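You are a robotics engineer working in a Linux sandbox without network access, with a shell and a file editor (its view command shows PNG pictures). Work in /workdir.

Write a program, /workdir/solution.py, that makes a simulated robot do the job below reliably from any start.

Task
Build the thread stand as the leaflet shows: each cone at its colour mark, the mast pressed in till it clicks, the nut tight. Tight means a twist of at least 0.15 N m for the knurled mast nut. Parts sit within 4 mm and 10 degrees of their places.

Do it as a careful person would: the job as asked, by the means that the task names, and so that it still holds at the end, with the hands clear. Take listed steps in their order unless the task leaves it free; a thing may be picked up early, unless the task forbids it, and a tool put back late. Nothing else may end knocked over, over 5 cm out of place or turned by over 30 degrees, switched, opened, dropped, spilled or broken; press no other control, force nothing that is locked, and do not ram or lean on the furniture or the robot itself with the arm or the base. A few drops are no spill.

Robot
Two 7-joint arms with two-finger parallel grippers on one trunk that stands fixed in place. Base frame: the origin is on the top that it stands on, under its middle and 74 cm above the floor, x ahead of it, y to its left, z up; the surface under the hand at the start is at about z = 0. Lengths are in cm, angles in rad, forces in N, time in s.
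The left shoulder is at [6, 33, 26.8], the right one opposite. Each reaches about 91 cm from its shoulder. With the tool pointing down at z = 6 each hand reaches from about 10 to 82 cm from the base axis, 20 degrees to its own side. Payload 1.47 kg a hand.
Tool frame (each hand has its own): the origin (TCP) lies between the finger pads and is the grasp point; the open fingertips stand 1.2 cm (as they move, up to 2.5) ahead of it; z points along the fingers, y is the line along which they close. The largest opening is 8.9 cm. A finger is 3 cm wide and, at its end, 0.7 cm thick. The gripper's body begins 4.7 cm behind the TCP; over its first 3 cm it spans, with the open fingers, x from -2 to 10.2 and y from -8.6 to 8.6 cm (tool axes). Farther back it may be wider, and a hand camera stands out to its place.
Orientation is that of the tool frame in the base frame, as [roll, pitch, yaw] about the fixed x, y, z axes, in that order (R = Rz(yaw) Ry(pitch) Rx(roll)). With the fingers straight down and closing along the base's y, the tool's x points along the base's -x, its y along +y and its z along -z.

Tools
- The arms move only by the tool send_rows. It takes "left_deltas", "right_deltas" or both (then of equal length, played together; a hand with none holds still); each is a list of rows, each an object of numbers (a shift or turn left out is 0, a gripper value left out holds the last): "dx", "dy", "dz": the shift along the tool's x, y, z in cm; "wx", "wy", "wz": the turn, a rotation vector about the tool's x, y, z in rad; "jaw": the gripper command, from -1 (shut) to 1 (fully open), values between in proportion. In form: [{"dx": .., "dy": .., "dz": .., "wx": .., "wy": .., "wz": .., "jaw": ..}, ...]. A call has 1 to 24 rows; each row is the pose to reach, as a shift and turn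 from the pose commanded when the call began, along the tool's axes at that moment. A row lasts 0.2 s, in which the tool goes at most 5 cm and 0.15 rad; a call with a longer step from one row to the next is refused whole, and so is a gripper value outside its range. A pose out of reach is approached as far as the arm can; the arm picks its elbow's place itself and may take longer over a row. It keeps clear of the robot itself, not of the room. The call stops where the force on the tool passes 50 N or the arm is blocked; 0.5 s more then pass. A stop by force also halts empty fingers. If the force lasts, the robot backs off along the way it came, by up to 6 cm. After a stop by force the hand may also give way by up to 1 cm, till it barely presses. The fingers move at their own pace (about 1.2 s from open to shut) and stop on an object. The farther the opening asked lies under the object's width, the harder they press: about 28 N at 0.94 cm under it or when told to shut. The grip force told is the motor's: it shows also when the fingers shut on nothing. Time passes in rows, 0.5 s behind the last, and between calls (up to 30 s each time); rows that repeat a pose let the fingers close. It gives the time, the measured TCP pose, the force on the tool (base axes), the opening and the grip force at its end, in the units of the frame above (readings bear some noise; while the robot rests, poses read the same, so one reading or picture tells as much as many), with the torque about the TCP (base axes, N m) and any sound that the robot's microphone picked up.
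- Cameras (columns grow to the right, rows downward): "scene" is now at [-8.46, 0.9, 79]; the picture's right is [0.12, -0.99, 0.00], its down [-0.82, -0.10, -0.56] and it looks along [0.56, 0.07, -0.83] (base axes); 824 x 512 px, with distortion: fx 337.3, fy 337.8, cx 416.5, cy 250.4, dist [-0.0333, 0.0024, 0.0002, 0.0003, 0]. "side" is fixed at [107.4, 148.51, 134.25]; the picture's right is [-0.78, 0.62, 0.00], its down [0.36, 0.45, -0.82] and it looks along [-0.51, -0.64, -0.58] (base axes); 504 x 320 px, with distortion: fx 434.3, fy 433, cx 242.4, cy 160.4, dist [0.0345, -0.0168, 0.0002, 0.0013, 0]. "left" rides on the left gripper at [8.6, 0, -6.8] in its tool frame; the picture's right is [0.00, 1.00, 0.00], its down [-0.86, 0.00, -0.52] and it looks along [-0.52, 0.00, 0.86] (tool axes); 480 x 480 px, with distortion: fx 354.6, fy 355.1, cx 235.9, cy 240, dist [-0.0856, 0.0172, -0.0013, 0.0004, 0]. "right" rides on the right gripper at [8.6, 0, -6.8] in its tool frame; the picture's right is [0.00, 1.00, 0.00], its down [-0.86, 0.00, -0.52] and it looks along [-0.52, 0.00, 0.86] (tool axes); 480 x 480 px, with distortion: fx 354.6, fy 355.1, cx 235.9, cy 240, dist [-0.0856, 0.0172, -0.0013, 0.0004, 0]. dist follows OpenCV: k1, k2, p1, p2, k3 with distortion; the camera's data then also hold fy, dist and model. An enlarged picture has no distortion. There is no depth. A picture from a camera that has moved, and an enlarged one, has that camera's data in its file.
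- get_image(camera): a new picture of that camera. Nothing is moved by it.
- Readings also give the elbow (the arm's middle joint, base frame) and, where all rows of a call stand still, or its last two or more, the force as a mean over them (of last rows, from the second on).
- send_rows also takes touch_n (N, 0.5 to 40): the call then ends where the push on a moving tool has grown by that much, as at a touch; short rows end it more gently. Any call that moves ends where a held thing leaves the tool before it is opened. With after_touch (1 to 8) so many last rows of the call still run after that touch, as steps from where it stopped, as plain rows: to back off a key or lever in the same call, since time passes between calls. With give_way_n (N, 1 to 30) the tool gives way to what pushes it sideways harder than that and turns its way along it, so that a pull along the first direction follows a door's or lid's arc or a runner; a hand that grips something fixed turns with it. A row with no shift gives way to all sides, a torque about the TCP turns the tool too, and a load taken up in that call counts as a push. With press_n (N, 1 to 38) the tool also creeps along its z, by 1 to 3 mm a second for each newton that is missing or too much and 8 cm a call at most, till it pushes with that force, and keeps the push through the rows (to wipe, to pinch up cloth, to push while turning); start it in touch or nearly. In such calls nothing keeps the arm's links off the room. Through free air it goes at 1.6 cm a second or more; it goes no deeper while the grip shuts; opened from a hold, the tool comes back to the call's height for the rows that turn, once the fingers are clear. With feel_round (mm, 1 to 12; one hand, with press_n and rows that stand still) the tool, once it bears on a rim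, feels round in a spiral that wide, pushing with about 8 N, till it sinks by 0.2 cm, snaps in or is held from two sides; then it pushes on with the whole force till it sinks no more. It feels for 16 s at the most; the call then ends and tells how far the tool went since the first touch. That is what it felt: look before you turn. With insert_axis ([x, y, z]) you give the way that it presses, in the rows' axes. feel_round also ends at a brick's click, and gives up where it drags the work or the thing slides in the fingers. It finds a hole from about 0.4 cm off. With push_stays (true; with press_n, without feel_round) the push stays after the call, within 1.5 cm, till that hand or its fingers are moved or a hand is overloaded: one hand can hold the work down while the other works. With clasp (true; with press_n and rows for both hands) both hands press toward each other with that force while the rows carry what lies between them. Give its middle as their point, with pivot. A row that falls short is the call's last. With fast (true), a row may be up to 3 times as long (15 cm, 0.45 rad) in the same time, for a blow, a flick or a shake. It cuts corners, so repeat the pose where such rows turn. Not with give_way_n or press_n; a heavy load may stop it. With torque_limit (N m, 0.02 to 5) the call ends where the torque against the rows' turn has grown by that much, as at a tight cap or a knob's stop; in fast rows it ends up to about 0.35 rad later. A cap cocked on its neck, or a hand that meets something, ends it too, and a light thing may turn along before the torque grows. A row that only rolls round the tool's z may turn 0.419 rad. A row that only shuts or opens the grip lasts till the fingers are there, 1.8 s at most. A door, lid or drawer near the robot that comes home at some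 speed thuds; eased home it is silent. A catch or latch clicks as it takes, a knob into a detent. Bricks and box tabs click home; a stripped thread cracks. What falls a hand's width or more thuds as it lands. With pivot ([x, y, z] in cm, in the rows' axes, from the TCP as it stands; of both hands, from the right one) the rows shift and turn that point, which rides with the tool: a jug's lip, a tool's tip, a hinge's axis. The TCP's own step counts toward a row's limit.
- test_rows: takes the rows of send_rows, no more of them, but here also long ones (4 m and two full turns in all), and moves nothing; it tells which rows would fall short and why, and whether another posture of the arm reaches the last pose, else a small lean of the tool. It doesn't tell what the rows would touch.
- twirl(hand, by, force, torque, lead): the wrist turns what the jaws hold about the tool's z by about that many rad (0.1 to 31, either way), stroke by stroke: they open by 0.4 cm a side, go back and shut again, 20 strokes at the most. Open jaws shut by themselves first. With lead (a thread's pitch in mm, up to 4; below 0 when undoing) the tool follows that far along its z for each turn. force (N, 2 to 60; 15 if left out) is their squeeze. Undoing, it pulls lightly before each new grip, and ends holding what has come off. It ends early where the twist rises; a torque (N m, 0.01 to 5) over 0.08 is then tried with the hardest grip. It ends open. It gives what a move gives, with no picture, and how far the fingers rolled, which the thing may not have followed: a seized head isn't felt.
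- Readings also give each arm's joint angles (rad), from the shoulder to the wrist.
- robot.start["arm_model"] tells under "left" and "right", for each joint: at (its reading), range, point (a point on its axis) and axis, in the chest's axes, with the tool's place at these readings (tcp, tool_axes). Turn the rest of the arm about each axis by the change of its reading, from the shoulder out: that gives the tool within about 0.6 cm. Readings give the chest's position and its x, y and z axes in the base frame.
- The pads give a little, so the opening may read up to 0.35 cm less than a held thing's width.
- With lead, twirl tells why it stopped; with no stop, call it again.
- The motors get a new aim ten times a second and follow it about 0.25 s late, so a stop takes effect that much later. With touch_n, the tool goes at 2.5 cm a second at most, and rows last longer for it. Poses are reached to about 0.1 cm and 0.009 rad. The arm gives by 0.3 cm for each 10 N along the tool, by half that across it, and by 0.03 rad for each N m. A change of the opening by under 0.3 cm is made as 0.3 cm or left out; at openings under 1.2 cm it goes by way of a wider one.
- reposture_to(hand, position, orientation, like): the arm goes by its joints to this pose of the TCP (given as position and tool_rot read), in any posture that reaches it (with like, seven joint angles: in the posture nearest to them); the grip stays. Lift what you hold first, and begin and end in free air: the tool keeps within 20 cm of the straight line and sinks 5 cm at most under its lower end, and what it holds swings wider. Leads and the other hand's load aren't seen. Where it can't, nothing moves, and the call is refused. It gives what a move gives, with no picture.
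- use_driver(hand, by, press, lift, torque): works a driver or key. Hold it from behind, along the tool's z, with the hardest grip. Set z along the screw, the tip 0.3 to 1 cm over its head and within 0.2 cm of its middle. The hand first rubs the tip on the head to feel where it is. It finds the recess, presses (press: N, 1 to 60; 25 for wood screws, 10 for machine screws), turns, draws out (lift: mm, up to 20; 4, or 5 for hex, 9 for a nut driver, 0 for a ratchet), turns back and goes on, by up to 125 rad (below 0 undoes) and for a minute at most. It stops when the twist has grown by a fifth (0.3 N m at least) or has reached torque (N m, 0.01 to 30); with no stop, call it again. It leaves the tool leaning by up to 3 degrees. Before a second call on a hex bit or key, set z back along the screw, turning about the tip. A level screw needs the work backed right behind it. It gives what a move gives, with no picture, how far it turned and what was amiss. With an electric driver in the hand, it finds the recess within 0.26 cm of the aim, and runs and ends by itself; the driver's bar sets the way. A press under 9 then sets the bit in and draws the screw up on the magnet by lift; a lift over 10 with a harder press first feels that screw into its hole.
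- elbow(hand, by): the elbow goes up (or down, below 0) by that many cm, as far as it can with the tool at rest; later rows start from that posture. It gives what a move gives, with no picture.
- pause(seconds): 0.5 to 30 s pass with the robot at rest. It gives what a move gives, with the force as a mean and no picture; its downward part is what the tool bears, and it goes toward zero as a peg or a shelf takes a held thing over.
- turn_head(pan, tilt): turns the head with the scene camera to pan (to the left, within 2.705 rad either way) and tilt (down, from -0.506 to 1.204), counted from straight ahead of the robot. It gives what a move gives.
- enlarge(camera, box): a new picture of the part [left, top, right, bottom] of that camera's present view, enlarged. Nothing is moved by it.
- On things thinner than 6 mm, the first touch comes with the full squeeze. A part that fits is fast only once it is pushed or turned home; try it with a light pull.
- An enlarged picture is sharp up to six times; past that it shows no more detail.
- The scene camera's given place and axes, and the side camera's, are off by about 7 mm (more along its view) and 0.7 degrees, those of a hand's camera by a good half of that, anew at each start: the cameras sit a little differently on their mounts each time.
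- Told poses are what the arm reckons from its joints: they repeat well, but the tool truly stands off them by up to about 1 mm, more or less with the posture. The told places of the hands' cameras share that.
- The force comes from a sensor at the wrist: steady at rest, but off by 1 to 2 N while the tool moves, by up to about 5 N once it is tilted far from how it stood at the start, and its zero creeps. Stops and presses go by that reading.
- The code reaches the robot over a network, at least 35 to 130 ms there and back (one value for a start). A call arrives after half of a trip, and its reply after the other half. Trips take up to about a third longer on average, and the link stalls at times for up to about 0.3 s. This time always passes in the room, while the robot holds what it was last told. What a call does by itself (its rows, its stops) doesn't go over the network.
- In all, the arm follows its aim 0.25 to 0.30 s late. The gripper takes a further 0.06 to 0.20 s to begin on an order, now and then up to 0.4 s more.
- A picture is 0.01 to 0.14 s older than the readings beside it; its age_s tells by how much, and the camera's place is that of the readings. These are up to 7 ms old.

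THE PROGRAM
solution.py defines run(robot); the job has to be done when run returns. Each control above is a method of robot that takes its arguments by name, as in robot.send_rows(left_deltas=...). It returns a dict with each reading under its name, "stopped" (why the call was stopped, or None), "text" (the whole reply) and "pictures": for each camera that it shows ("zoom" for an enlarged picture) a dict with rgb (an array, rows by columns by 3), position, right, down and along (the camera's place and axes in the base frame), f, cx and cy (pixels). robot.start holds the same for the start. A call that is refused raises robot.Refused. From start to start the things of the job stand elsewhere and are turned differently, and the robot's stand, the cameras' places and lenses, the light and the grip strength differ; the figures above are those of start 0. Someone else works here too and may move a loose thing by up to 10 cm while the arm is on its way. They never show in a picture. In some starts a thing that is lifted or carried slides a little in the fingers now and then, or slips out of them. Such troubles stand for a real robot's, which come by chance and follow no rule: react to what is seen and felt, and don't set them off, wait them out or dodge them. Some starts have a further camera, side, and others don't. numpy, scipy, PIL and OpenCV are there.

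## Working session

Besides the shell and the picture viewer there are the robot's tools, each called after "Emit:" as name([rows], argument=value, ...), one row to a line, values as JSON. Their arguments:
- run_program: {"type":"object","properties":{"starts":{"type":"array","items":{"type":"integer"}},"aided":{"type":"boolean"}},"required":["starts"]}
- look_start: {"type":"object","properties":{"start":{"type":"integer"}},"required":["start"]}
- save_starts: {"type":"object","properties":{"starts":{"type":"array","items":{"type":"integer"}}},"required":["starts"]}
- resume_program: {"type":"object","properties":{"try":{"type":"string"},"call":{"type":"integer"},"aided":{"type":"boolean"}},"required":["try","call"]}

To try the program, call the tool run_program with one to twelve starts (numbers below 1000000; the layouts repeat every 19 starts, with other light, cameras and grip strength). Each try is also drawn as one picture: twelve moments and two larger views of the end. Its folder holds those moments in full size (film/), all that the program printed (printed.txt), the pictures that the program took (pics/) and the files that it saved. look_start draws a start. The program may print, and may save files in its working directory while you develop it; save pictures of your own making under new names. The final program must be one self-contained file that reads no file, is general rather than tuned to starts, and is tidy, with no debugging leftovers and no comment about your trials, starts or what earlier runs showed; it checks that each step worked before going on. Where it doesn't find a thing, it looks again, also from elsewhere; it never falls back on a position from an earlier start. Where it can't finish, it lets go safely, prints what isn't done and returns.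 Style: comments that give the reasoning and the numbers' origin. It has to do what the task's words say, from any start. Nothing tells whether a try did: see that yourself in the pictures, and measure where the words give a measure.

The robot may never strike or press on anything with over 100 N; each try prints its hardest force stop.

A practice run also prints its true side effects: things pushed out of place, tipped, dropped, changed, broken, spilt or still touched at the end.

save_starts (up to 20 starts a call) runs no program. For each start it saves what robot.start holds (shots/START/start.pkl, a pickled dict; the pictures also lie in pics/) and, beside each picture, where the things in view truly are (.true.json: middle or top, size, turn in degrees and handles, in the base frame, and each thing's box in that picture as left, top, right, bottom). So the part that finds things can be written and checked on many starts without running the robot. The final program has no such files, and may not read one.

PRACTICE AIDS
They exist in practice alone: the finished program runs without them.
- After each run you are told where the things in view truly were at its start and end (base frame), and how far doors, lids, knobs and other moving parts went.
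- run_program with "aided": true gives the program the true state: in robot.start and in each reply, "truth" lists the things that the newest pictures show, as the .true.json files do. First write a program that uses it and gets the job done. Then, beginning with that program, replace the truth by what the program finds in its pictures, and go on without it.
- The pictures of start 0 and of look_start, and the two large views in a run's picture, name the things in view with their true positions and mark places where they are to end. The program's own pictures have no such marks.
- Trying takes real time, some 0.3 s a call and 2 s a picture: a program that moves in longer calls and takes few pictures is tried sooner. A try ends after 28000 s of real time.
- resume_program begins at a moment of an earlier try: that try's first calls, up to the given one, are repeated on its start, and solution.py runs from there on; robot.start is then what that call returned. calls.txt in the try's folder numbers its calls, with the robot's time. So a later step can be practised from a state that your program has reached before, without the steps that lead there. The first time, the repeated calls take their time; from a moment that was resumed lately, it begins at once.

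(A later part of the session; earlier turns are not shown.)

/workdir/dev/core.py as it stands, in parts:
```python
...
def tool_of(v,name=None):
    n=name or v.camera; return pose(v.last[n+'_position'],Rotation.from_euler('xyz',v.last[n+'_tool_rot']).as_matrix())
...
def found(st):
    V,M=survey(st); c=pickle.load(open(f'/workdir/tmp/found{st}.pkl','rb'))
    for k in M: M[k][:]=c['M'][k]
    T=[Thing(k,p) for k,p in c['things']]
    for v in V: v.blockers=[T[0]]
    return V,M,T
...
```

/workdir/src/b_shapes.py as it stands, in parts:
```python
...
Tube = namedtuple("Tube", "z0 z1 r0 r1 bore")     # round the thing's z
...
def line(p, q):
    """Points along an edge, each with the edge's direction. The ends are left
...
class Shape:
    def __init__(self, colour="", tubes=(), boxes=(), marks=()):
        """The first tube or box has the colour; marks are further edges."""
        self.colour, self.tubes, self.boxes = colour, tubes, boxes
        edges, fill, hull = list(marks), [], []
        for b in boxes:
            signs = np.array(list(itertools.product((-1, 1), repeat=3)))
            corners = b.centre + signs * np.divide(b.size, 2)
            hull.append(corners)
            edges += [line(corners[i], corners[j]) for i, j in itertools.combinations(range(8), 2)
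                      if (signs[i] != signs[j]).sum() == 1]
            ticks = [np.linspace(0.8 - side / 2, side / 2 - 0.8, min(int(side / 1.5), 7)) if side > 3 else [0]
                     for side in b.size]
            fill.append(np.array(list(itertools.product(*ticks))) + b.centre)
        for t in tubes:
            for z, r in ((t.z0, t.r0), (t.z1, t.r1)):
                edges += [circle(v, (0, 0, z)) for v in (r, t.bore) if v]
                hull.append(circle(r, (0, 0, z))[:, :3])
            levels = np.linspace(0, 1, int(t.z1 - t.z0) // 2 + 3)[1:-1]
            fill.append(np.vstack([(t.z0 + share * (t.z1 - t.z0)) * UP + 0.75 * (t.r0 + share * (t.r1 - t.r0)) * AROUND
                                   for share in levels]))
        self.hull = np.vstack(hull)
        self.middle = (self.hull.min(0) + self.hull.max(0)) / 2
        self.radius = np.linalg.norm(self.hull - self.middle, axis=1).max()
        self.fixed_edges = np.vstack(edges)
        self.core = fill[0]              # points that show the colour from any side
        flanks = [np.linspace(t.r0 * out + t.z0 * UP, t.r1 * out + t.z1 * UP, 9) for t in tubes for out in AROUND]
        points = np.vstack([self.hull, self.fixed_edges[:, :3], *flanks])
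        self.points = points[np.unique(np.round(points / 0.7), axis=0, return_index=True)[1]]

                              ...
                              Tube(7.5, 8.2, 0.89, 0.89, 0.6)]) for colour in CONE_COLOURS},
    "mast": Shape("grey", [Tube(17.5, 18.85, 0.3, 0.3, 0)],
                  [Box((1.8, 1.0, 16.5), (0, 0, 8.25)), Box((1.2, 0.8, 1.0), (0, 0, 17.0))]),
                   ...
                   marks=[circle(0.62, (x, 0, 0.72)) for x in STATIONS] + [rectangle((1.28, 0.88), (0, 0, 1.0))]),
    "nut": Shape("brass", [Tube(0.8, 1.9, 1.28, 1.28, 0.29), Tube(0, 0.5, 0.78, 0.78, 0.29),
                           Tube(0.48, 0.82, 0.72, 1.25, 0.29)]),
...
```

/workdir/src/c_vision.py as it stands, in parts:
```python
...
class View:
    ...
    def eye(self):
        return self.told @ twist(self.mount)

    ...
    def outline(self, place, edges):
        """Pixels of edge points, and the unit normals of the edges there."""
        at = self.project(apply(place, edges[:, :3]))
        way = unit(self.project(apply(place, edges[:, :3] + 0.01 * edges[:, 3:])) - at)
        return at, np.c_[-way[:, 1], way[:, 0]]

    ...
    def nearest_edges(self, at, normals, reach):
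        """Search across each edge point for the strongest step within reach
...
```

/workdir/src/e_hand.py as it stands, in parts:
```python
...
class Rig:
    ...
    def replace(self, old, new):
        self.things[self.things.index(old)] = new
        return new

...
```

```bash
cd /workdir && cat dev/build.py dev/x_dev.py dev/x_e1.py dev/x_e3.py dev/core.py dev/n.py dev/t_fing.py dev/t_plan2.py dev/t_find.py
```

```text
import glob,sys,pickle,re
# usage: build.py [--from RUN NAME] [dev/experiment.py ...]  -> solution.py ; no args = final build
args=sys.argv[1:]; state=None
def tape(run):
    f=open(glob.glob(f'/workdir/runs/{int(run):03d}_*/tape.pkl')[0],'rb')
    while True:
        try: yield pickle.load(f)
        except EOFError: return
if args[:1]==['--from']:
    state=[e[2] for e in tape(args[1]) if e[:2]==('state',args[2])][-1]; print('resume at call',state['calls'],'time',state['time']); args=args[3:]
text=''.join(open(f).read() for f in sorted(glob.glob('/workdir/src/*.py')))
if args: text+=f'\n\nSTATE={state!r}\n'+''.join('\n\n'+open(f).read() for f in ['/workdir/dev/x_dev.py']+args)
else: text=re.sub(r'.*#DEV\n','',text)
open('/workdir/solution.py','w').write(text)
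compile(text,'solution.py','exec')
print(text.count('\n'),'lines')
import pickle, time, base64, os
np.set_printoptions(precision=2,suppress=True,linewidth=250)
LOGF=open('log.txt','w',buffering=1); CALLS=[0]; NOTES=[0]
def crop(view,things,others=(),size=480,label=''):
    k=size/max(view.rgb.shape[:2]); x0=0
    if view.rgb.shape[1]>view.rgb.shape[0]: k=size/view.rgb.shape[0]; x0=(view.rgb.shape[1]*k-size)/2
    A=np.array([[k,0,.5*k-.5-x0],[0,k,.5*k-.5]]); im=cv2.warpAffine(view.rgb[...,::-1].astype(np.uint8),A,(size,size),flags=cv2.INTER_CUBIC)
    for t in things:
        e=view.edges(t,[o for o in list(things)+list(others) if o is not t])
        for p in view.project(apply(t.pose,e[:,:3]))@A[:,:2].T+A[:,2]: cv2.circle(im,tuple((p*16).round().astype(int)),12,(255,255,0),-1,cv2.LINE_AA,4)
    cv2.putText(im,str(label),(3,16),0,0.55,(0,0,255),2); return im
def note(*a,draw=None):
    if draw:
        NOTES[0]+=1; a+=(f'[n{NOTES[0]}]',)
        for i,v in enumerate(draw[0]): cv2.imwrite(f'n{NOTES[0]:03d}_{i}.jpg',crop(v,draw[1],draw[2],label=f'{NOTES[0]} {a[0]}'),[1,92])
    print(*a,file=LOGF)
def packed(r):
    r=dict(r); r['pictures']={c:dict(p,rgb=cv2.imencode('.png',np.asarray(p['rgb'],np.uint8))[1].tobytes()) for c,p in (r.get('pictures') or {}).items()}; return r
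class Taped:
    def __init__(s,robot):
        s.robot=robot; s.start=robot.start; s.Refused=robot.Refused; s.f=open('tape.pkl','wb'); s.put('start',{},packed(robot.start))
    def put(s,*e): pickle.dump(e,s.f); s.f.flush()
    def __getattr__(s,name):
        def call(**k):
            s.n=s.__dict__.get('n',0)+1
            if s.n>1500 or time.process_time()>1500: note('CALL CAP'); os._exit(3)
            try: r=getattr(s.robot,name)(**k)
            except s.Refused as e: s.put(name,k,str(e)); note('   REFUSED',name,e); raise
            s.put(name,k,packed(r)); CALLS[0]+=1
            if name not in ('pause','enlarge','get_image','reposture_to') or r.get('stopped') or 'eard' in r['text'] or 'ound' in r['text']:
                h=k.get('hand') or ('left' if 'left_deltas' in k else 'right'); rows=k.get(h+'_deltas',[{}]); A=np.array
                extra=[l for l in r['text'].split('\n') if not l.startswith(('left_','right_','time_s','chest','head pan','stopped','right joints allow','left joints allow'))]
                note('   #%d %.1fs'%(CALLS[0],r['time_s']),h[0],name[:5],len(rows),A(list(rows[-1].values())[:3]),{a:b for a,b in k.items() if not a.endswith('deltas') and a not in('hand','like','position','orientation')} or '','p',A(r[h+'_position']),'F',A(r[h+'_wrist_force']),'w',r[h+'_gripper_width'],r[h+'_grip_force'],(r.get('stopped') or '').replace('the force on the tool changed by as much as was asked; the commanded pose now lies on the row\'s line, as far along as the tool got','TOUCH'),*extra)
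            return r
        return call
def plain(x): return x.tolist() if isinstance(x,np.ndarray) else x
def state_of(job):
    rig=job.rig; st=rig.robot.start
    return dict(start={'arm_model':st['arm_model'],'chest position':plain(st['chest position']),'pictures':{c:{k:(list(v.shape) if k=='rgb' else plain(v)) for k,v in p.items()} for c,p in st['pictures'].items()}},
        hands=[dict(mount=h.mount.tolist(),camera=h.camera.tolist(),limits=h.model.limits.tolist(),held=h.held and (h.held.kind,h.held.pose.tolist())) for h in rig.hands],scene=rig.scene_mount.tolist(),
        things=[(t.kind,t.pose.tolist()) for t in rig.things],stand=[rig.things.index(t) for t in job.stand],calls=CALLS[0],time=rig.last['time_s'])
def checkpoint(job,name):
    job.rig.robot.put('state',name,state_of(job)); note('== checkpoint',name,'call',CALLS[0],'t',job.rig.last['time_s'],'cpu %.0f'%time.process_time())
def restored(robot,S):
    st=dict(robot.start); st.update(S['start']); st['pictures']={c:dict(p,rgb=np.zeros(p['rgb'],np.uint8)) for c,p in S['start']['pictures'].items()}; robot.start=st
    job=Job(robot); rig=job.rig; rig.scene_mount[:]=S['scene']; CALLS[0]=S['calls']; rig.at_rest=False
    for h,s in zip(rig.hands,S['hands']):
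        h.mount[:]=s['mount']; h.camera=np.array(s['camera']); h.model.limits=np.array(s['limits']); h.held=s['held'] and Thing(s['held'][0],np.array(s['held'][1]))
    rig.things=[Thing(k,twist(untwist(np.array(p)))) for k,p in S['things']]; job.stand=[rig.things[i] for i in S['stand']]
    return job
def begin(robot):
    robot=Taped(robot)
    if STATE: return restored(robot,STATE)
    job=Job(robot); job.stand=[survey(job.rig)]; checkpoint(job,'0')
    note('found',*[t.kind for t in job.rig.things]); return job
def truth_of(job,name):
    b=job.stand[0]
    return [(undo(b.pose,t['centre']).round(2).tolist(),t['tilt'],t['foot_top_z']) for t in job.rig.last.get('truth',[]) if name in t['name'] and np.linalg.norm(np.array(t['centre'][:2])-b.middle[:2])<13]
def fit_step(job,n):
    rig=job.rig; step=STEPS[n]; base=job.stand[0]
    for t in job.stand[::-1]: t.pose=shifted(t.pose,-base.pose[2,3]*UP)
    hand,stop=job.fetch(step)
    target=base if step.on is None else job.stand[1+step.on]
    top=lambda: apply(base.pose,(*step.place[:2],BASE_TOP if step.kind=='pin' else SOCKET_TOP)) if target is base else apply(target.pose,(0,0,target.shape.hull[:,2].max()))
    at=lambda p: job.tool_for(hand,pose(p,base.pose[:3,:3]))
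    foot=lambda: note('   foot',undo(base.pose,hand.load.pose[:3,3]),hand.reading('wrist_force'))
    if step.kind=='saucer': hand.move(at(top()+4.5*UP),1.5)
    gauge(hand,job.stand,target,top())
    hand.move(at(top()+1.2*UP),1.0)
    gauge(hand,job.stand,target,top())
    hand.move(at(top()+0.35*UP),0.3)
    e=(top()-hand.load.pose[:3,3])*[1,1,0]; note('   miss mm',10*e)
    if abs(e).max()>0.06: hand.move(shifted(hand.aim,e.round(1))); note('   miss mm',10*(top()-hand.load.pose[:3,3])[:2])
    seat=apply(base.pose,step.place)
    st=hand.rise(-1.0,0.1,touch_n=3); foot()
    if not st:
        st=hand.move(shifted(hand.aim,seat-top()+(0.65+max(0.6,stop.part.pose[2,3]-seat[2]))*UP),0.3,touch_n=5); foot()
    if not st:
        st=hand.rise(stop.part.pose[2,3]-0.3-hand.load.pose[2,3],0.08,touch_n=3); foot()
    part=job.let_go(hand,stop.hover); job.stand.append(part)
    part.pose=pose(seat,least_turn(part.axis,UP)@part.pose[:3,:3])
    v=[hand.look(corners(part.middle,5)),rig.look('scene',rig.scene_mount,corners(part.middle,5))]; oth=[t for t in job.stand if t is not part]
    seen=refine(part,v[:1],[.05,.05,.3,.03,.03,0],oth); note('after',undo(base.pose,seen.pose[:3,3]),seen.axis,support(seen,v[:1],oth),truth_of(job,step.kind),draw=(v,[seen],oth))
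    checkpoint(job,str(n+1))
def run(robot):
    job=begin(robot); rig=job.rig
    if len(job.stand)==3:
        for t,s in zip(job.stand[1:],STEPS): t.pose=job.stand[0].pose@pose(s.place)
    for n in range(len(job.stand)-1,16): fit_step(job,n)
def run(robot):
    job=begin(robot); rig=job.rig; base=job.stand[0]; mast=job.stand[17]; hand=rig.hands[0]
    for h in rig.hands: h.aim=h.tool
    def tr():
        r=rig.robot.get_image(camera='scene'); note('  truth',[{k:t[k] for k in t if k not in('box',)} for t in r.get('truth',[]) if 'nut' in t['name'] or (not CALLS[0]>664 and ('mast' in t['name'] or 'guide' in t['name']))],hand.reading('torque'))
    tr()
    for i in range(3):
        hand.send([np.r_[0,0,0,0,0,0.2*(k+1)] for k in range(5)],press_n=4); tr()
    hand.rise(-0.0,0.1); hand.rise(0.6,0.06,touch_n=5); tr()
    hand.send([np.zeros(6)]*6,press_n=2); tr()
    for i in range(5):
        r=rig.call('twirl',hand='left',by=12.0,force=15,torque=0.2,lead=1.0); tr()
        if i==0: note(r['text'])
import glob,pickle,time,json,sys,os
for _f in sorted(glob.glob('/workdir/src/*.py')): exec(compile(open(_f).read(),_f,'exec'))
np.set_printoptions(precision=2,suppress=True,linewidth=170)
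def overlay(view,things,k=1.0,label='',dots=True):
    im=cv2.resize(view.rgb[...,::-1].astype(np.uint8),None,fx=k,fy=k,interpolation=cv2.INTER_CUBIC if k>1 else cv2.INTER_AREA)
    for t in things:
        e=view.edges(t,[o for o in things if o is not t and np.linalg.norm(o.middle-t.middle)<15])
        for p in (view.project(apply(t.pose,e[:,:3]))+.5)*k-.5: cv2.circle(im,tuple((p*16).round().astype(int)),10,(255,255,0),-1,cv2.LINE_AA,4)
    cv2.putText(im,str(label),(3,16),0,0.55,(0,0,255),2); return im
def sheet(ims,cols,name='/workdir/tmp/m.jpg'):
    h=max(i.shape[0] for i in ims); w=max(i.shape[1] for i in ims); rows=-(-len(ims)//cols); out=np.zeros((rows*h,cols*w,3),np.uint8)
    for n,i in enumerate(ims): out[n//cols*h:n//cols*h+i.shape[0],n%cols*w:n%cols*w+i.shape[1]]=i
    cv2.imwrite(name,out,[1,90])
def start(st): return pickle.load(open(f'/workdir/shots/{st}/start.pkl','rb'))
def truth(st): return json.load(open(f'/workdir/shots/{st%19}/pics/000_scene.true.json'))['things']
class FakeRobot:
    """kinematic stand-in for planning tests"""
    class Refused(Exception): pass
    def __init__(s,st): s.start=start(st); s.state=dict(s.start); s.n=0
    def reposture_to(s,hand,position,orientation,like):
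        s.n+=1; s.state=dict(s.state); s.state.update({hand+'_position':position,hand+'_tool_rot':orientation,hand+'_joint angles':like,'stopped':None}); return s.state
    def pause(s,seconds): return s.state
def find_leaflet_dev(view):
    c=[slide(Thing('leaflet', pose((27,0,.3), spin(2,yaw)@spin(2,np.pi/2)@spin(0,-0.53))),view,9) for yaw in np.arange(-.24,.241,.02)]
    t=max(c,key=lambda t:support(t,[view])[0]); return refine(t,[view],[1,1,0,0,0,.03],reaches=(.6,.4,.3))
def rundir(run,st): return f'/workdir/runs/{run:03d}_start{st}'
def load_views(run,st):
    log=pickle.load(open(rundir(run,st)+'/views.pkl','rb')); mounts={c:np.zeros(6) for c in ('scene','left','right')}; out=[]
    for e in log:
        p=dict(e['picture']); p['rgb']=cv2.imdecode(p['rgb'],1)
        v=View(p,mounts[e['camera']],[],e['balls']); v.camera,v.tag,v.last=e['camera'],e['tag'],e['last']; out.append(v)
    return out,mounts
def tool_of(v,name=None):
    n=name or v.camera; return pose(v.last[n+'_position'],Rotation.from_euler('xyz',v.last[n+'_tool_rot']).as_matrix())
def survey_run(st): return 7 if st in (0,9) else 8 if st<=10 else 9
NOM=pose((8.65,0,-6.73),spin(1,-np.arcsin(.5164))@spin(2,np.pi/2))
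def survey(st):
    V,M=load_views(survey_run(st),st)
    for v in V:
        if v.camera!='scene': v.told[:3,3]=tool_of(v)[:3,3]+v.told[:3,:3]@NOM[:3,:3].T@NOM[:3,3]
    return V,M
def crop(view,things,centre,half,size=400,label='',dots=True):
    c=view.project(np.array(centre,float)); h=half*view.scale(np.array(centre,float)); k=size/(2*h)
    A=np.array([[k,0,size/2-k*c[0]],[0,k,size/2-k*c[1]]]); im=cv2.warpAffine(view.rgb[...,::-1].astype(np.uint8),A,(size,size),flags=cv2.INTER_CUBIC)
    for t in things:
        e=view.edges(t,[o for o in things if o is not t and np.linalg.norm(o.middle-t.middle)<15])
        for p in view.project(apply(t.pose,e[:,:3]))@A[:,:2].T+A[:,2]: cv2.circle(im,tuple((p*16).round().astype(int)),12,(255,255,0),-1,cv2.LINE_AA,4)
    cv2.putText(im,str(label),(3,16),0,0.55,(0,0,255),2); return im
KIND={'thread stand base':'base','spool pin':'pin','white cone saucer':'saucer','black cone holder':'holder','red thread cone':'red','yellow thread cone':'yellow','teal thread cone':'teal'}
def calibrated(st):
    V,M=survey(st); c=pickle.load(open('/workdir/dev/cal.pkl','rb'))[st]
    for k in M: M[k][:]=c['M'][k]
    return V,[Thing(k,p) for k,p in c['things']]
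def found(st):
    V,M=survey(st); c=pickle.load(open(f'/workdir/tmp/found{st}.pkl','rb'))
    for k in M: M[k][:]=c['M'][k]
    T=[Thing(k,p) for k,p in c['things']]
    for v in V: v.blockers=[T[0]]
    return V,M,T
def tape(run):
    f=open(glob.glob(f'/workdir/runs/{int(run):03d}_*/tape.pkl')[0] if not isinstance(run,str) else run,'rb')
    while True:
        try: yield pickle.load(f)
        except EOFError: return
def note(*a,draw=None): pass
import sys,glob,cv2,numpy as np
# usage: n.py run cols size n1 n2.. -> montage of note pictures
d=glob.glob(f'/workdir/runs/{int(sys.argv[1]):03d}_*')[0] if sys.argv[1].isdigit() else sys.argv[1]; cols=int(sys.argv[2]); size=int(sys.argv[3])
ims=[cv2.resize(cv2.imread(f),(size,size),interpolation=cv2.INTER_AREA) for n in sys.argv[4:] for f in sorted(glob.glob(f'{d}/n{int(n):03d}_*.jpg'))]
while len(ims)%cols: ims.append(np.zeros_like(ims[0]))
cv2.imwrite('/workdir/tmp/m.jpg',np.vstack([np.hstack(ims[i:i+cols]) for i in range(0,len(ims),cols)]),[1,92])
exec(open('/workdir/dev/core.py').read())
def fingers(opening):
    half,tip=opening/2,finger_reach(opening)
    return Shape(boxes=[Box((3.2,.7,4.2),(0,s*(half+.35),tip-2.1)) for s in (1,-1)]+[Box((1.6,.65,3.0),(0,s*(half+1.02),tip-2.35)) for s in (1,-1)])
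ims=[]
for st in (0,5):
    V,M,T=found(st)
    for cam in ('left','right'):
        v=[v for v in V if v.camera==cam and v.tag=='board'][0]; v.balls=None; v.blockers=[]
        f=Thing('fingers',tool_of(v),fingers(v.last[cam+'_gripper_width']))
        for s in (1,-1): ims.append(crop(v,[f],apply(f.pose,(0,s*4.6,0)),2.2,400,f'{st}{cam}'))
        if st==0 and cam=='left': cv2.imwrite('tmp/m2.jpg',overlay(v,[f],1.5))
sheet(ims,4)
exec(open('/workdir/dev/core.py').read())
def scene(st):
    c=pickle.load(open(f'/workdir/tmp/found{st}.pkl','rb')); T=[Thing(k,p) for k,p in c['things']]
    if st==17: T=[t for t in T if t.kind!='nut']+[Thing('nut',pose((45.9,10.2,1.28),spin(0,np.pi/2)))]
    return [settled(t,T) if t.kind in HOLDS else t for t in T]
def seat_list(base):
    o=[]
    for kind,z in (('pin',0.6),('saucer',2.1),('holder',2.35)): o+=[(kind,(x,ROW_Y,z)) for x in STATIONS]
    o+=[(c,(x,ROW_Y,2.35)) for c,x in zip(CONE_COLOURS,STATIONS)]+[('mast',(0,ROW_Y,1)),('guide',(0,ROW_Y,17.5)),('nut',(0,ROW_Y,18.5))]
    return [Thing(k,base.pose@pose(p)) for k,p in o]
if __name__=='__main__':
  for st in map(int,sys.argv[1:]):
    rig=Rig(FakeRobot(st)); rig.things=scene(st); base=rig.things[1]; done=[]; t0=time.time(); o=[]
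    for h in rig.hands: h.limit_shoulder(); h.park()
    for seat in seat_list(base):
        seats=[(0,seat)]+([(c,seat.at(shifted(seat.pose,z*UP))) for z,c in ((.4,.15),(.8,.3),(1.3,.6))] if seat.kind in('saucer','holder') else [])
        parts=[t for t in rig.things if t.kind==seat.kind and t not in done]; part=parts[0]; t1=time.time(); s=''
        for n in range(4):
            plan=plan_part(rig,part,seats,seat.kind=='nut')
            if plan is None: s+=f' FAIL{part.middle}'; break
            lean=np.degrees(np.arccos(np.clip(-plan.pick.tool[2,2],-1,1)))
            s+=f"{'' if n==0 else '>'}{plan.hand.name[0]}{plan.cost:.1f}"+(f'/{lean:.0f}' if lean>5 else '')
            if plan.seats is seats: break
            part=rig.replace(part,plan.seats[0][1])
        if time.time()-t1>8: s+=f'({time.time()-t1:.0f}s)'
        o.append(seat.kind[:2]+':'+s); done.append(rig.replace(part,seat))
    print(st,'t%.0f'%(time.time()-t0),*o,flush=True)
exec(open('/workdir/dev/core.py').read())
def compare(things,st):
    out=[]
    for o in truth(st):
        k=KIND[o['name']]; c=[t for t in things if t.kind==k]
        if not c: out.append(f'NO {k}'); continue
        t=min(c,key=lambda t:np.linalg.norm(t.middle-o['centre'])); d=np.linalg.norm(t.middle-o['centre']); tilt=np.degrees(angle_between(t.axis,UP))
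        if d>0.35 or abs(tilt-o['tilt'])>6: out.append(f"{k}@{o['centre']} d={t.middle-o['centre']} tilt {tilt:.0f}/{o['tilt']}")
    return out
def do(st):
    V,M=survey(st); t0=time.time(); tm=[]
    leaf=find_leaflet(V[0])
    for v in V: v.blockers=[leaf]
    S=[v for v in V if v.tag=='scene']
    base=search('base',S,[])[0]
    bb=[]; seeming=base.pose; base=base.at(shifted(base.pose,-base.pose[2,3]*UP))
    for cam in ('left','right'):
        sg=[sight(base,v) for v in V if v.camera==cam and v.tag=='cal']
        if None in sg: print(st,cam,'unsighted',sg.count(None))
        bb.append(base.at(calibrate([x for x in sg if x],[.4,.4,.4,.008,.008,.008],[1.5,1.5,0,.002,.002,.05])@base.pose))
    base=bb[0].at(between(bb[0].pose,bb[1].pose,.5)); B=[v for v in V if v.tag=='board']
    nb=[find_board(B[:3],1),find_board(B[3:],-1)]
    SS=[.7,.7,1,.012,.012,.012]
    calibrate([(v,base,seeming) for v in S if support(base,[v])[1]>.3],SS)
    pairs=[(base,base.pose)]+[(b,find_board(S,side).pose) for b,side in zip(nb,(1,-1))]
    calibrate([(v,t,p) for v in S for t,p in pairs if support(t,[v])[1]>.3],SS)
    tm.append(time.time()-t0); print('   d',(bb[0].middle-bb[1].middle).round(2),end=' ')
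    W=S+B; known=[leaf,base]+nb
    for bd in nb: known+=furnishings(bd,W)
    for c in [t for t in known if t.kind=='cup']: known.append(refine(Thing('pin',c.pose),W,[.1,.1,0,.02,.02,0],[c]))
    for k,n in (('red',1),('yellow',1),('teal',1),('pink',1),('saucer',4),('holder',4),('guide',1),('mast',1),('nut',1)):
        f=search(k,W,known,n); known+=f; tm.append(time.time()-t0)
        if len(f)<n: print(st,'MISSING',k,n-len(f))
    sup={}
    for t in known[1:]: sup.setdefault(t.kind,[]).append(support(t,W,hiders(t,known))[0])
    nut=[t for t in known if t.kind=='nut']
    print(st,compare(known,st),'t%.0f'%tm[-1],' '.join('%s%.0f'%(k[:3],100*min(x)) for k,x in sup.items()),'nut',[(n.middle.round(1),n.axis[2].round(2)) for n in nut],flush=True)
    if len(sys.argv)<3: print(np.diff(tm,prepend=0))
    pickle.dump(dict(M=M,things=[(t.kind,t.pose) for t in known]),open(f'/workdir/tmp/found{st}.pkl','wb'))
    return W,known
if __name__=='__main__':
    for st in map(int,sys.argv[1:]): W,known=do(st)
    if len(sys.argv)<3: sheet([overlay(v,known[1:],0.95) for v in (W[0],W[2],W[3],W[5])],2)
```

```bash
cd /workdir && export OMP_NUM_THREADS=1 && python3 dev/t_fing.py && ls runs && cat runs/015_*/log.txt | cut -c1-260 | head -70
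```

```text
002_start0
003_start0
004_start0
005_start0
006_start0
006_start9
007_start0
007_start9
008_start1
008_start10
008_start2
008_start3
008_start4
008_start5
008_start6
008_start7
008_start8
009_start11
009_start12
009_start13
009_start14
009_start15
009_start16
009_start17
009_start18
010_start0
011_start0
012_start0
013_start0
014_start0
015_start0
016_start0
plan guide left cost 1.2 direct [0.   0.   2.   0.   3.14 0.  ]
   #611 953.0s l send_ 1 [0. 0. 0.]  p [25.97 59.97 36.01] F [ 0.2 -0.1 -0.4] w 2.85 0.0 
spot guide [57.5  44.33  2.9 ] [ 0.04 -0.01 -0.  ] sup 0.88 col 0.93 [n1]
   #615 957.3s l send_ 1 [-0.01  0.04  0.  ]  p [57.48 44.33 14.98] F [ 0.  -0.2 -0.3] w 2.85 0.1 
   #616 962.4s l send_ 22 [-0.   -0.   10.58] {'touch_n': 6} p [57.48 44.31  4.36] F [ 0.  -0.2 -0.2] w 2.85 0.2 
   #617 963.6s l send_ 1 [0. 0. 0.]  p [57.47 44.3   4.36] F [-0.5 -0.4  0.6] w 2.19 25.4 
grip 2.19 for 2.2 off [-0.33 -0.27 -0.36]
   #618 965.4s l send_ 6 [ 0.  0. -2.]  p [57.53 44.3   6.43] F [ 0.1 -0.3 -1.2] w 2.19 25.0 
   #619 967.3s l send_ 6 [ 0.    0.   -8.58]  p [57.49 44.39 15.04] F [ 0.1 -0.2 -1.3] w 2.19 25.1 
   #621 971.0s l send_ 2 [0.   2.5  1.15]  p [46.92 10.86 22.95] F [ 0.3  0.1 -1.2] w 2.19 25.4 
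gauge load [-0.68  0.81  0.32] [-0.13 -0.33  0.13] base [-0.34 -0.62  0.26] -0.04 lean [-0.18  0.11] scene [0.88 0.69 1.59] sup [0.74 0.55 0.91 0.07 0.6  0.69 0.83 0.53 0.92 0.33 0.66 0.41] [n2]
   #625 974.7s l send_ 3 [ 0.03 -2.54  0.27]  p [47.31 13.28 22.58] F [ 0.  -0.2 -1.2] w 2.19 25.4 
gauge load [ 0.06 -0.19 -0.07] [-0.01 -0.03  0.06] base [0.3  0.01 0.02] -0.10 lean [-0.28  0.71] scene [1.18 0.72 1.14] sup [0.76 0.55 0.9  0.24 0.   0.   0.87 0.51 0.91 0.34 0.79 0.54] [n3]
   #629 978.4s l send_ 4 [ 0.29 -0.09  0.85]  p [47.62 13.33 21.75] F [ 0.2 -0.2 -1.3] w 2.19 25.1 
   miss mm [-0.31 -0.01 -0.  ]
   #630 983.4s l send_ 24 [ 0.02 -0.01  1.92] {'touch_n': 3} p [47.58 13.34 20.21] F [-0.6  0.  -0.2] w 2.19 25.1 stopped in row 22 (left hand): TOUCH
   foot [ 0.01  0.02 17.65] [-0.6  0.  -0.2] [-0.01  0.01 -0.03]
   #631 985.3s l send_ 6 [0. 0. 0.] {'press_n': 4} p [47.57 13.33 20.2 ] F [-1.9  0.4  2.6] w 2.19 25.1 
   foot [-0.    0.01 17.64] [-1.9  0.4  2.6] [ 0.    0.07 -0.03]
   #632 987.1s l send_ 6 [0. 0. 0.] {'press_n': 8} p [47.56 13.32 20.18] F [-4.7  1.4  7.5] w 2.19 24.8 
   foot [-0.02 -0.01 17.62] [-4.7  1.4  7.5] [ 0.01  0.15 -0.05]
   #633 988.3s l send_ 3 [-0.   0.  -0.5]  p [47.6  13.32 20.41] F [ 0.1 -0.2 -1.3] w 2.19 24.7 
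   aim reset [0.13 0.15 3.  ] [ 5.73  1.85 -1.71]
   foot [ 0.03  0.   17.85] [ 0.1 -0.2 -1.3] [ 0.01  0.01 -0.02]
   #634 989.6s l send_ 1 [0. 0. 0.]  p [47.6  13.32 20.42] F [ 0.2 -0.3 -0.5] w 3.24 0.0 
   #635 991.1s l send_ 4 [-0.02 -0.   -2.  ]  p [47.62 13.36 22.48] F [ 0.4  0.  -0.3] w 3.24 0.0 
   #636 992.3s l send_ 3 [-0.03 -0.   -3.61]  p [47.61 13.42 26.07] F [ 0.2 -0.3 -0.3] w 3.24 0.0 
after [n4]
== checkpoint 18 call 639 t 993.5 cpu 4
plan nut left cost 1.0 direct [0.   0.   2.79 0.   3.14 0.  ]
   #640 995.3s l send_ 1 [0. 0. 0.]  p [47.62 13.44 26.04] F [ 0.2 -0.2 -0.4] w 3.24 0.0 
spot nut [45.58 33.93  2.15] [ 0.02 -0.08  0.  ] sup 0.67 col 1.00 [n5]
   #644 1000.1s l send_ 1 [-0.02  0.08  0.  ]  p [45.62 33.9  15.34] F [ 0.2 -0.2 -0.2] w 3.24 0.1 
   #645 1005.3s l send_ 23 [ 0.   0.  11.3] {'touch_n': 6} p [45.62 33.94  3.99] F [ 0.1 -0.2 -0.4] w 3.24 0.0 
   #646 1006.8s l send_ 1 [0. 0. 0.]  p [45.63 33.93  3.99] F [ 0.3 -0.4 -0.3] w 2.52 25.6 
grip 2.52 for 2.56 off [ 0.5  -0.02  0.04]
   #647 1008.6s l send_ 6 [-0. -0. -2.]  p [45.56 33.97  5.97] F [ 0.3  0.  -1.2] w 2.52 24.9 
   #648 1010.6s l send_ 7 [-0.  -0.  -9.3]  p [45.57 33.96 15.37] F [ 0.3  0.1 -1.2] w 2.52 25.3 
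gauge load [ 0.48  0.01 -0.13] [-0.35  0.72 -0.  ] base [-0.42  0.61  0.42] 0.02 lean [ 0.05 -0.04] scene [1.34 0.07 0.64] sup [0.58 0.74 0.96 0.26 0.21 0.19 0.45 0.67 0.92 0.37 0.69 0.45] [n6]
   #653 1016.1s l send_ 3 [ 0.2  -0.25  2.46]  p [47.57 13.5  23.38] F [ 0.2 -0.2 -0.8] w 2.52 25.2 
gauge load [-0.5  -0.06  0.29] [-0.02  0.16 -0.  ] base [-0.15  0.09  0.1 ] 0.03 lean [ 0.07 -0.18] scene [ 1.01 -0.13  1.05] sup [0.58 0.73 0.81 0.25 0.16 0.14 0.4  0.67 0.92 0.39 0.68 0.45] [n7]
   #657 1019.8s l send_ 3 [-0.03  0.07  0.79]  p [47.48 13.37 22.6 ] F [ 0.3  0.  -0.9] w 2.52 25.2 
   miss mm [-0.11 -0.2  -0.  ]
== checkpoint nut_over call 657 t 1019.8 cpu 7
   #658 1022.3s l send_ 24 [0.04 0.   1.38] {'touch_n': 2} p [47.47 13.32 22.22] F [-0.3 -0.5 -0.2] w 2.52 25.1 stopped in row 10 (left hand): TOUCH
   foot [ 0.01 -0.03 18.79] [-0.3 -0.5 -0.2] [-0.02  0.01 -0.02]
time_s: 1022.3
left_position: [47.47, 13.32, 22.22]
left_tool_rot: [-3.141, 0.021, -0.162]
left_wrist_force: [-0.3, -0.5, -0.2]
left_torque: [-0.02, 0.01, -0.02]
left_gripper_width: 2.52
left_grip_force: 25.1
left_joint angles: [1.279, -0.019, -0.834, 2.068, -0.009, 1.105, 0.288]
left_elbow: [10.61, 31.28, 56.2]
right_position: [25.98, -59.98, 36.05]
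right_tool_rot: [3.138, -0.002, -1.571]
right_wrist_force: [-0.4, -0.4, -0.1]
right_torque: [0.05, -0.06, 0.0]
right_gripper_width: 2.25
right_grip_force: 0.1
right_joint angles: [-0.752, -0.48, -0.133, 2.11, -0.065, 1.508, 0.705]
right_elbow: [-1.02, -27.39, 55.19]
left joints allow a turn about the tool's z of: [3.316, -2.618]
chest position: [-0.02, 0.01, 26.81]
chest axes: [[1.0, 0.0, 0.0], [0.0, 1.0, 0.0], [0.0, 0.0, 1.0]]
head pan, tilt: [0.119, 0.972]
stopped in row 10 (left hand): the force on the tool changed by as much as was asked; the commanded pose now lies on the row's line, as far along as the tool got
   #659 1024.1s l send_ 6 [0. 0. 0.] {'press_n': 4} p [47.46 13.28 22.17] F [-1.7 -1.   3.6] w 2.52 25.1 
   foot [ 0.01 -0.08 18.74] [-1.7 -1.   3.6] [-0.05  0.04 -0.02]
```

View /workdir/tmp/m.jpg

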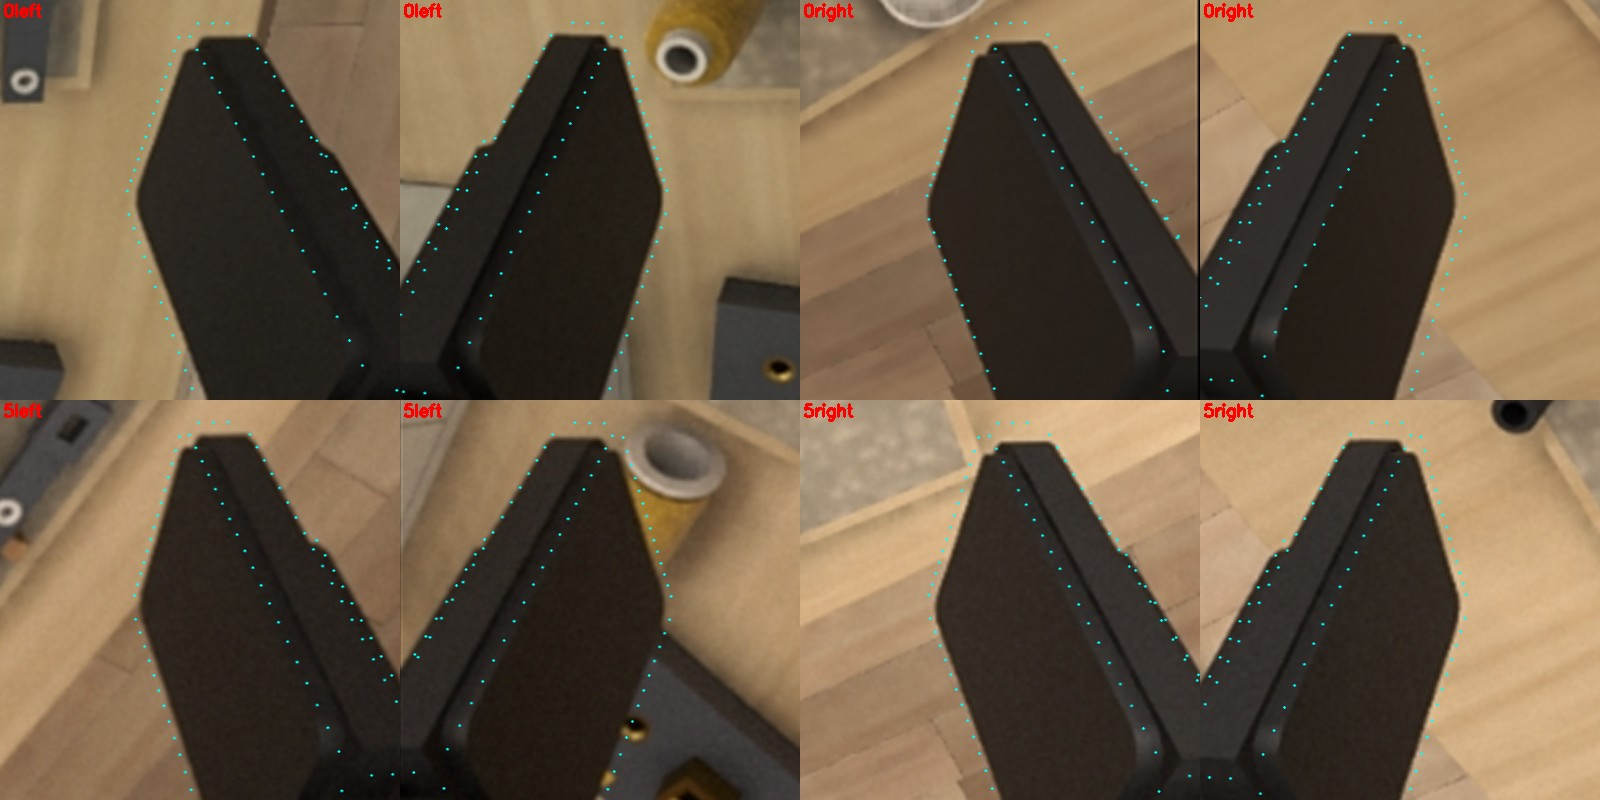

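View /workdir/tmp/m2.jpg

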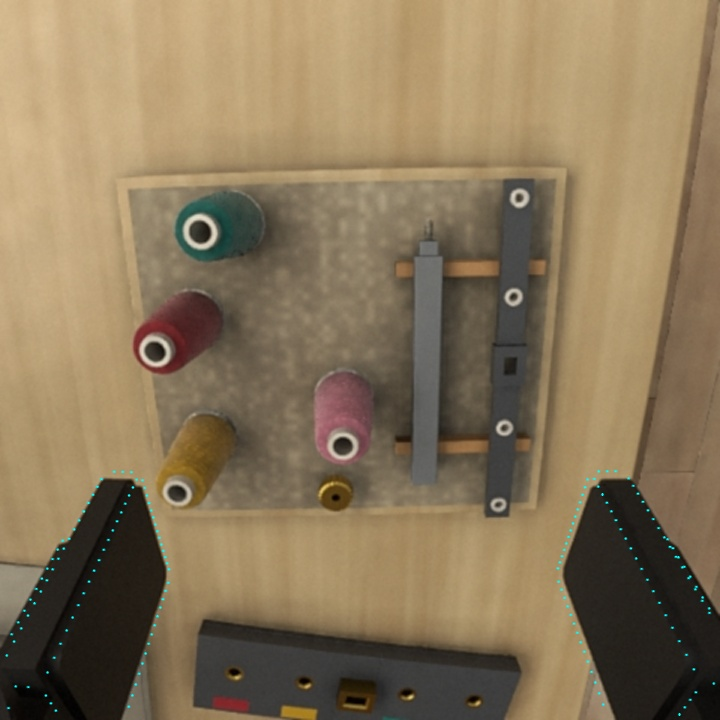

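```bash
cd /workdir && export OMP_NUM_THREADS=1 && python3 - <<'E'
import re
p='src/b_shapes.py'; s=open(p).read()
s=s.replace('''        self.hull = np.vstack(hull)
''','''        self.fixed_edges = np.vstack(edges)
        self.hull = np.vstack(hull or [self.fixed_edges[:, :3]])
''').replace('''        self.fixed_edges = np.vstack(edges)
        self.core = fill[0]              # points that show the colour from any side
''','''        self.core = (fill + [self.hull])[0]       # points that show the colour from any side
''')
s=s.replace('Tube(17.5, 18.85, 0.3, 0.3, 0)','Tube(17.5, 18.75, 0.3, 0.3, 0)')
s=s.replace('''[Tube(0.8, 1.9, 1.28, 1.28, 0.29), Tube(0, 0.5, 0.78, 0.78, 0.29),''','''[Tube(0.8, 2.0, 1.28, 1.28, 0.29), Tube(0, 0.5, 0.78, 0.78, 0.29),''')
open(p,'w').write(s)
E
cat > dev/t_fing.py <<'E'
exec(open('/workdir/dev/core.py').read())
import copy
def lines(P,s):
    h,t=4.44,1.2
    return [line((-1.1,s*h,t-P[0]),(1.1,s*h,t-P[0])), line((-P[1],s*h,t-.6),(-P[1],s*h,t-2.6)),
            line((1.6,s*(h+P[2]),t-.5),(1.6,s*(h+P[2]),t-1.7)), line((1.6-P[3],s*(h+.2),t-P[3]),(1.6-P[3],s*(h+.7),t-P[3]))]
P=np.array([.12,1.5,.68,.12]); data=[]
for st in range(19):
    V,M,T=found(st)
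    for cam in ('left','right'):
        vs=[v for v in V if v.camera==cam][:4]
        for v in vs: v.balls=None; v.blockers=[]
        data.append((st,cam,vs))
for it in range(4):
    R=[];Js=[]
    for st,cam,vs in data:
        r=np.zeros((2,4)); J=np.zeros((2,4))
        for a,s in enumerate((1,-1)):
            for j in range(4):
                o=[]
                for v in vs:
                    at,n=v.outline(tool_of(v),lines(P,s)[j]); f,w=v.nearest_edges(at,n,8); o+=list(((f-at)*n).sum(1)[w>.5])
                at2=v.outline(tool_of(v),lines(P+.01*np.eye(4)[j],s)[j])[0]; J[a,j]=((at2-at)*n).sum(1).mean()/.01 if len(at2)==len(at) else np.nan
                r[a,j]=np.median(o)/J[a,j]
        R.append(r)
    R=np.array(R); d=np.nanmedian(R.mean(1),0); P+=d; print(P.round(3),d.round(3),'sd',np.nanstd(R.mean(1),0).round(3),'asym sd',np.nanstd(R[:,0]-R[:,1],0).round(3)/2,'L/R',np.nanmedian(R[::2].mean(1),0).round(3),np.nanmedian(R[1::2].mean(1),0).round(3))
print(J)
E
python3 dev/t_fing.py
```

```text
[0.13 1.45 0.7  0.11] [ 0.01 -0.05  0.02 -0.01] sd [0.04 0.01 0.01 0.02] asym sd [0.03 0.04 0.02 0.01] L/R [ 0.02 -0.04  0.02 -0.01] [ 0.01 -0.05  0.02 -0.01]
[0.14 1.43 0.7  0.11] [ 0.01 -0.02  0.01 -0.  ] sd [0.04 0.01 0.01 0.02] asym sd [0.03 0.04 0.02 0.01] L/R [ 0.01 -0.02  0.01 -0.  ] [ 0.   -0.02  0.01 -0.  ]
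[0.14 1.42 0.71 0.11] [ 0.   -0.01  0.   -0.  ] sd [0.04 0.01 0.01 0.02] asym sd [0.03 0.04 0.02 0.01] L/R [ 0.01 -0.01  0.    0.  ] [ 0.   -0.01  0.   -0.  ]
[0.14 1.42 0.71 0.11] [ 0. -0.  0. -0.] sd [0.04 0.01 0.01 0.02] asym sd [0.03 0.04 0.02 0.01] L/R [ 0.01 -0.   -0.    0.  ] [-0. -0.  0. -0.]
[[ 30.22  24.47 -59.43  90.92]
 [-31.11 -25.2   58.44 -90.53]]
```

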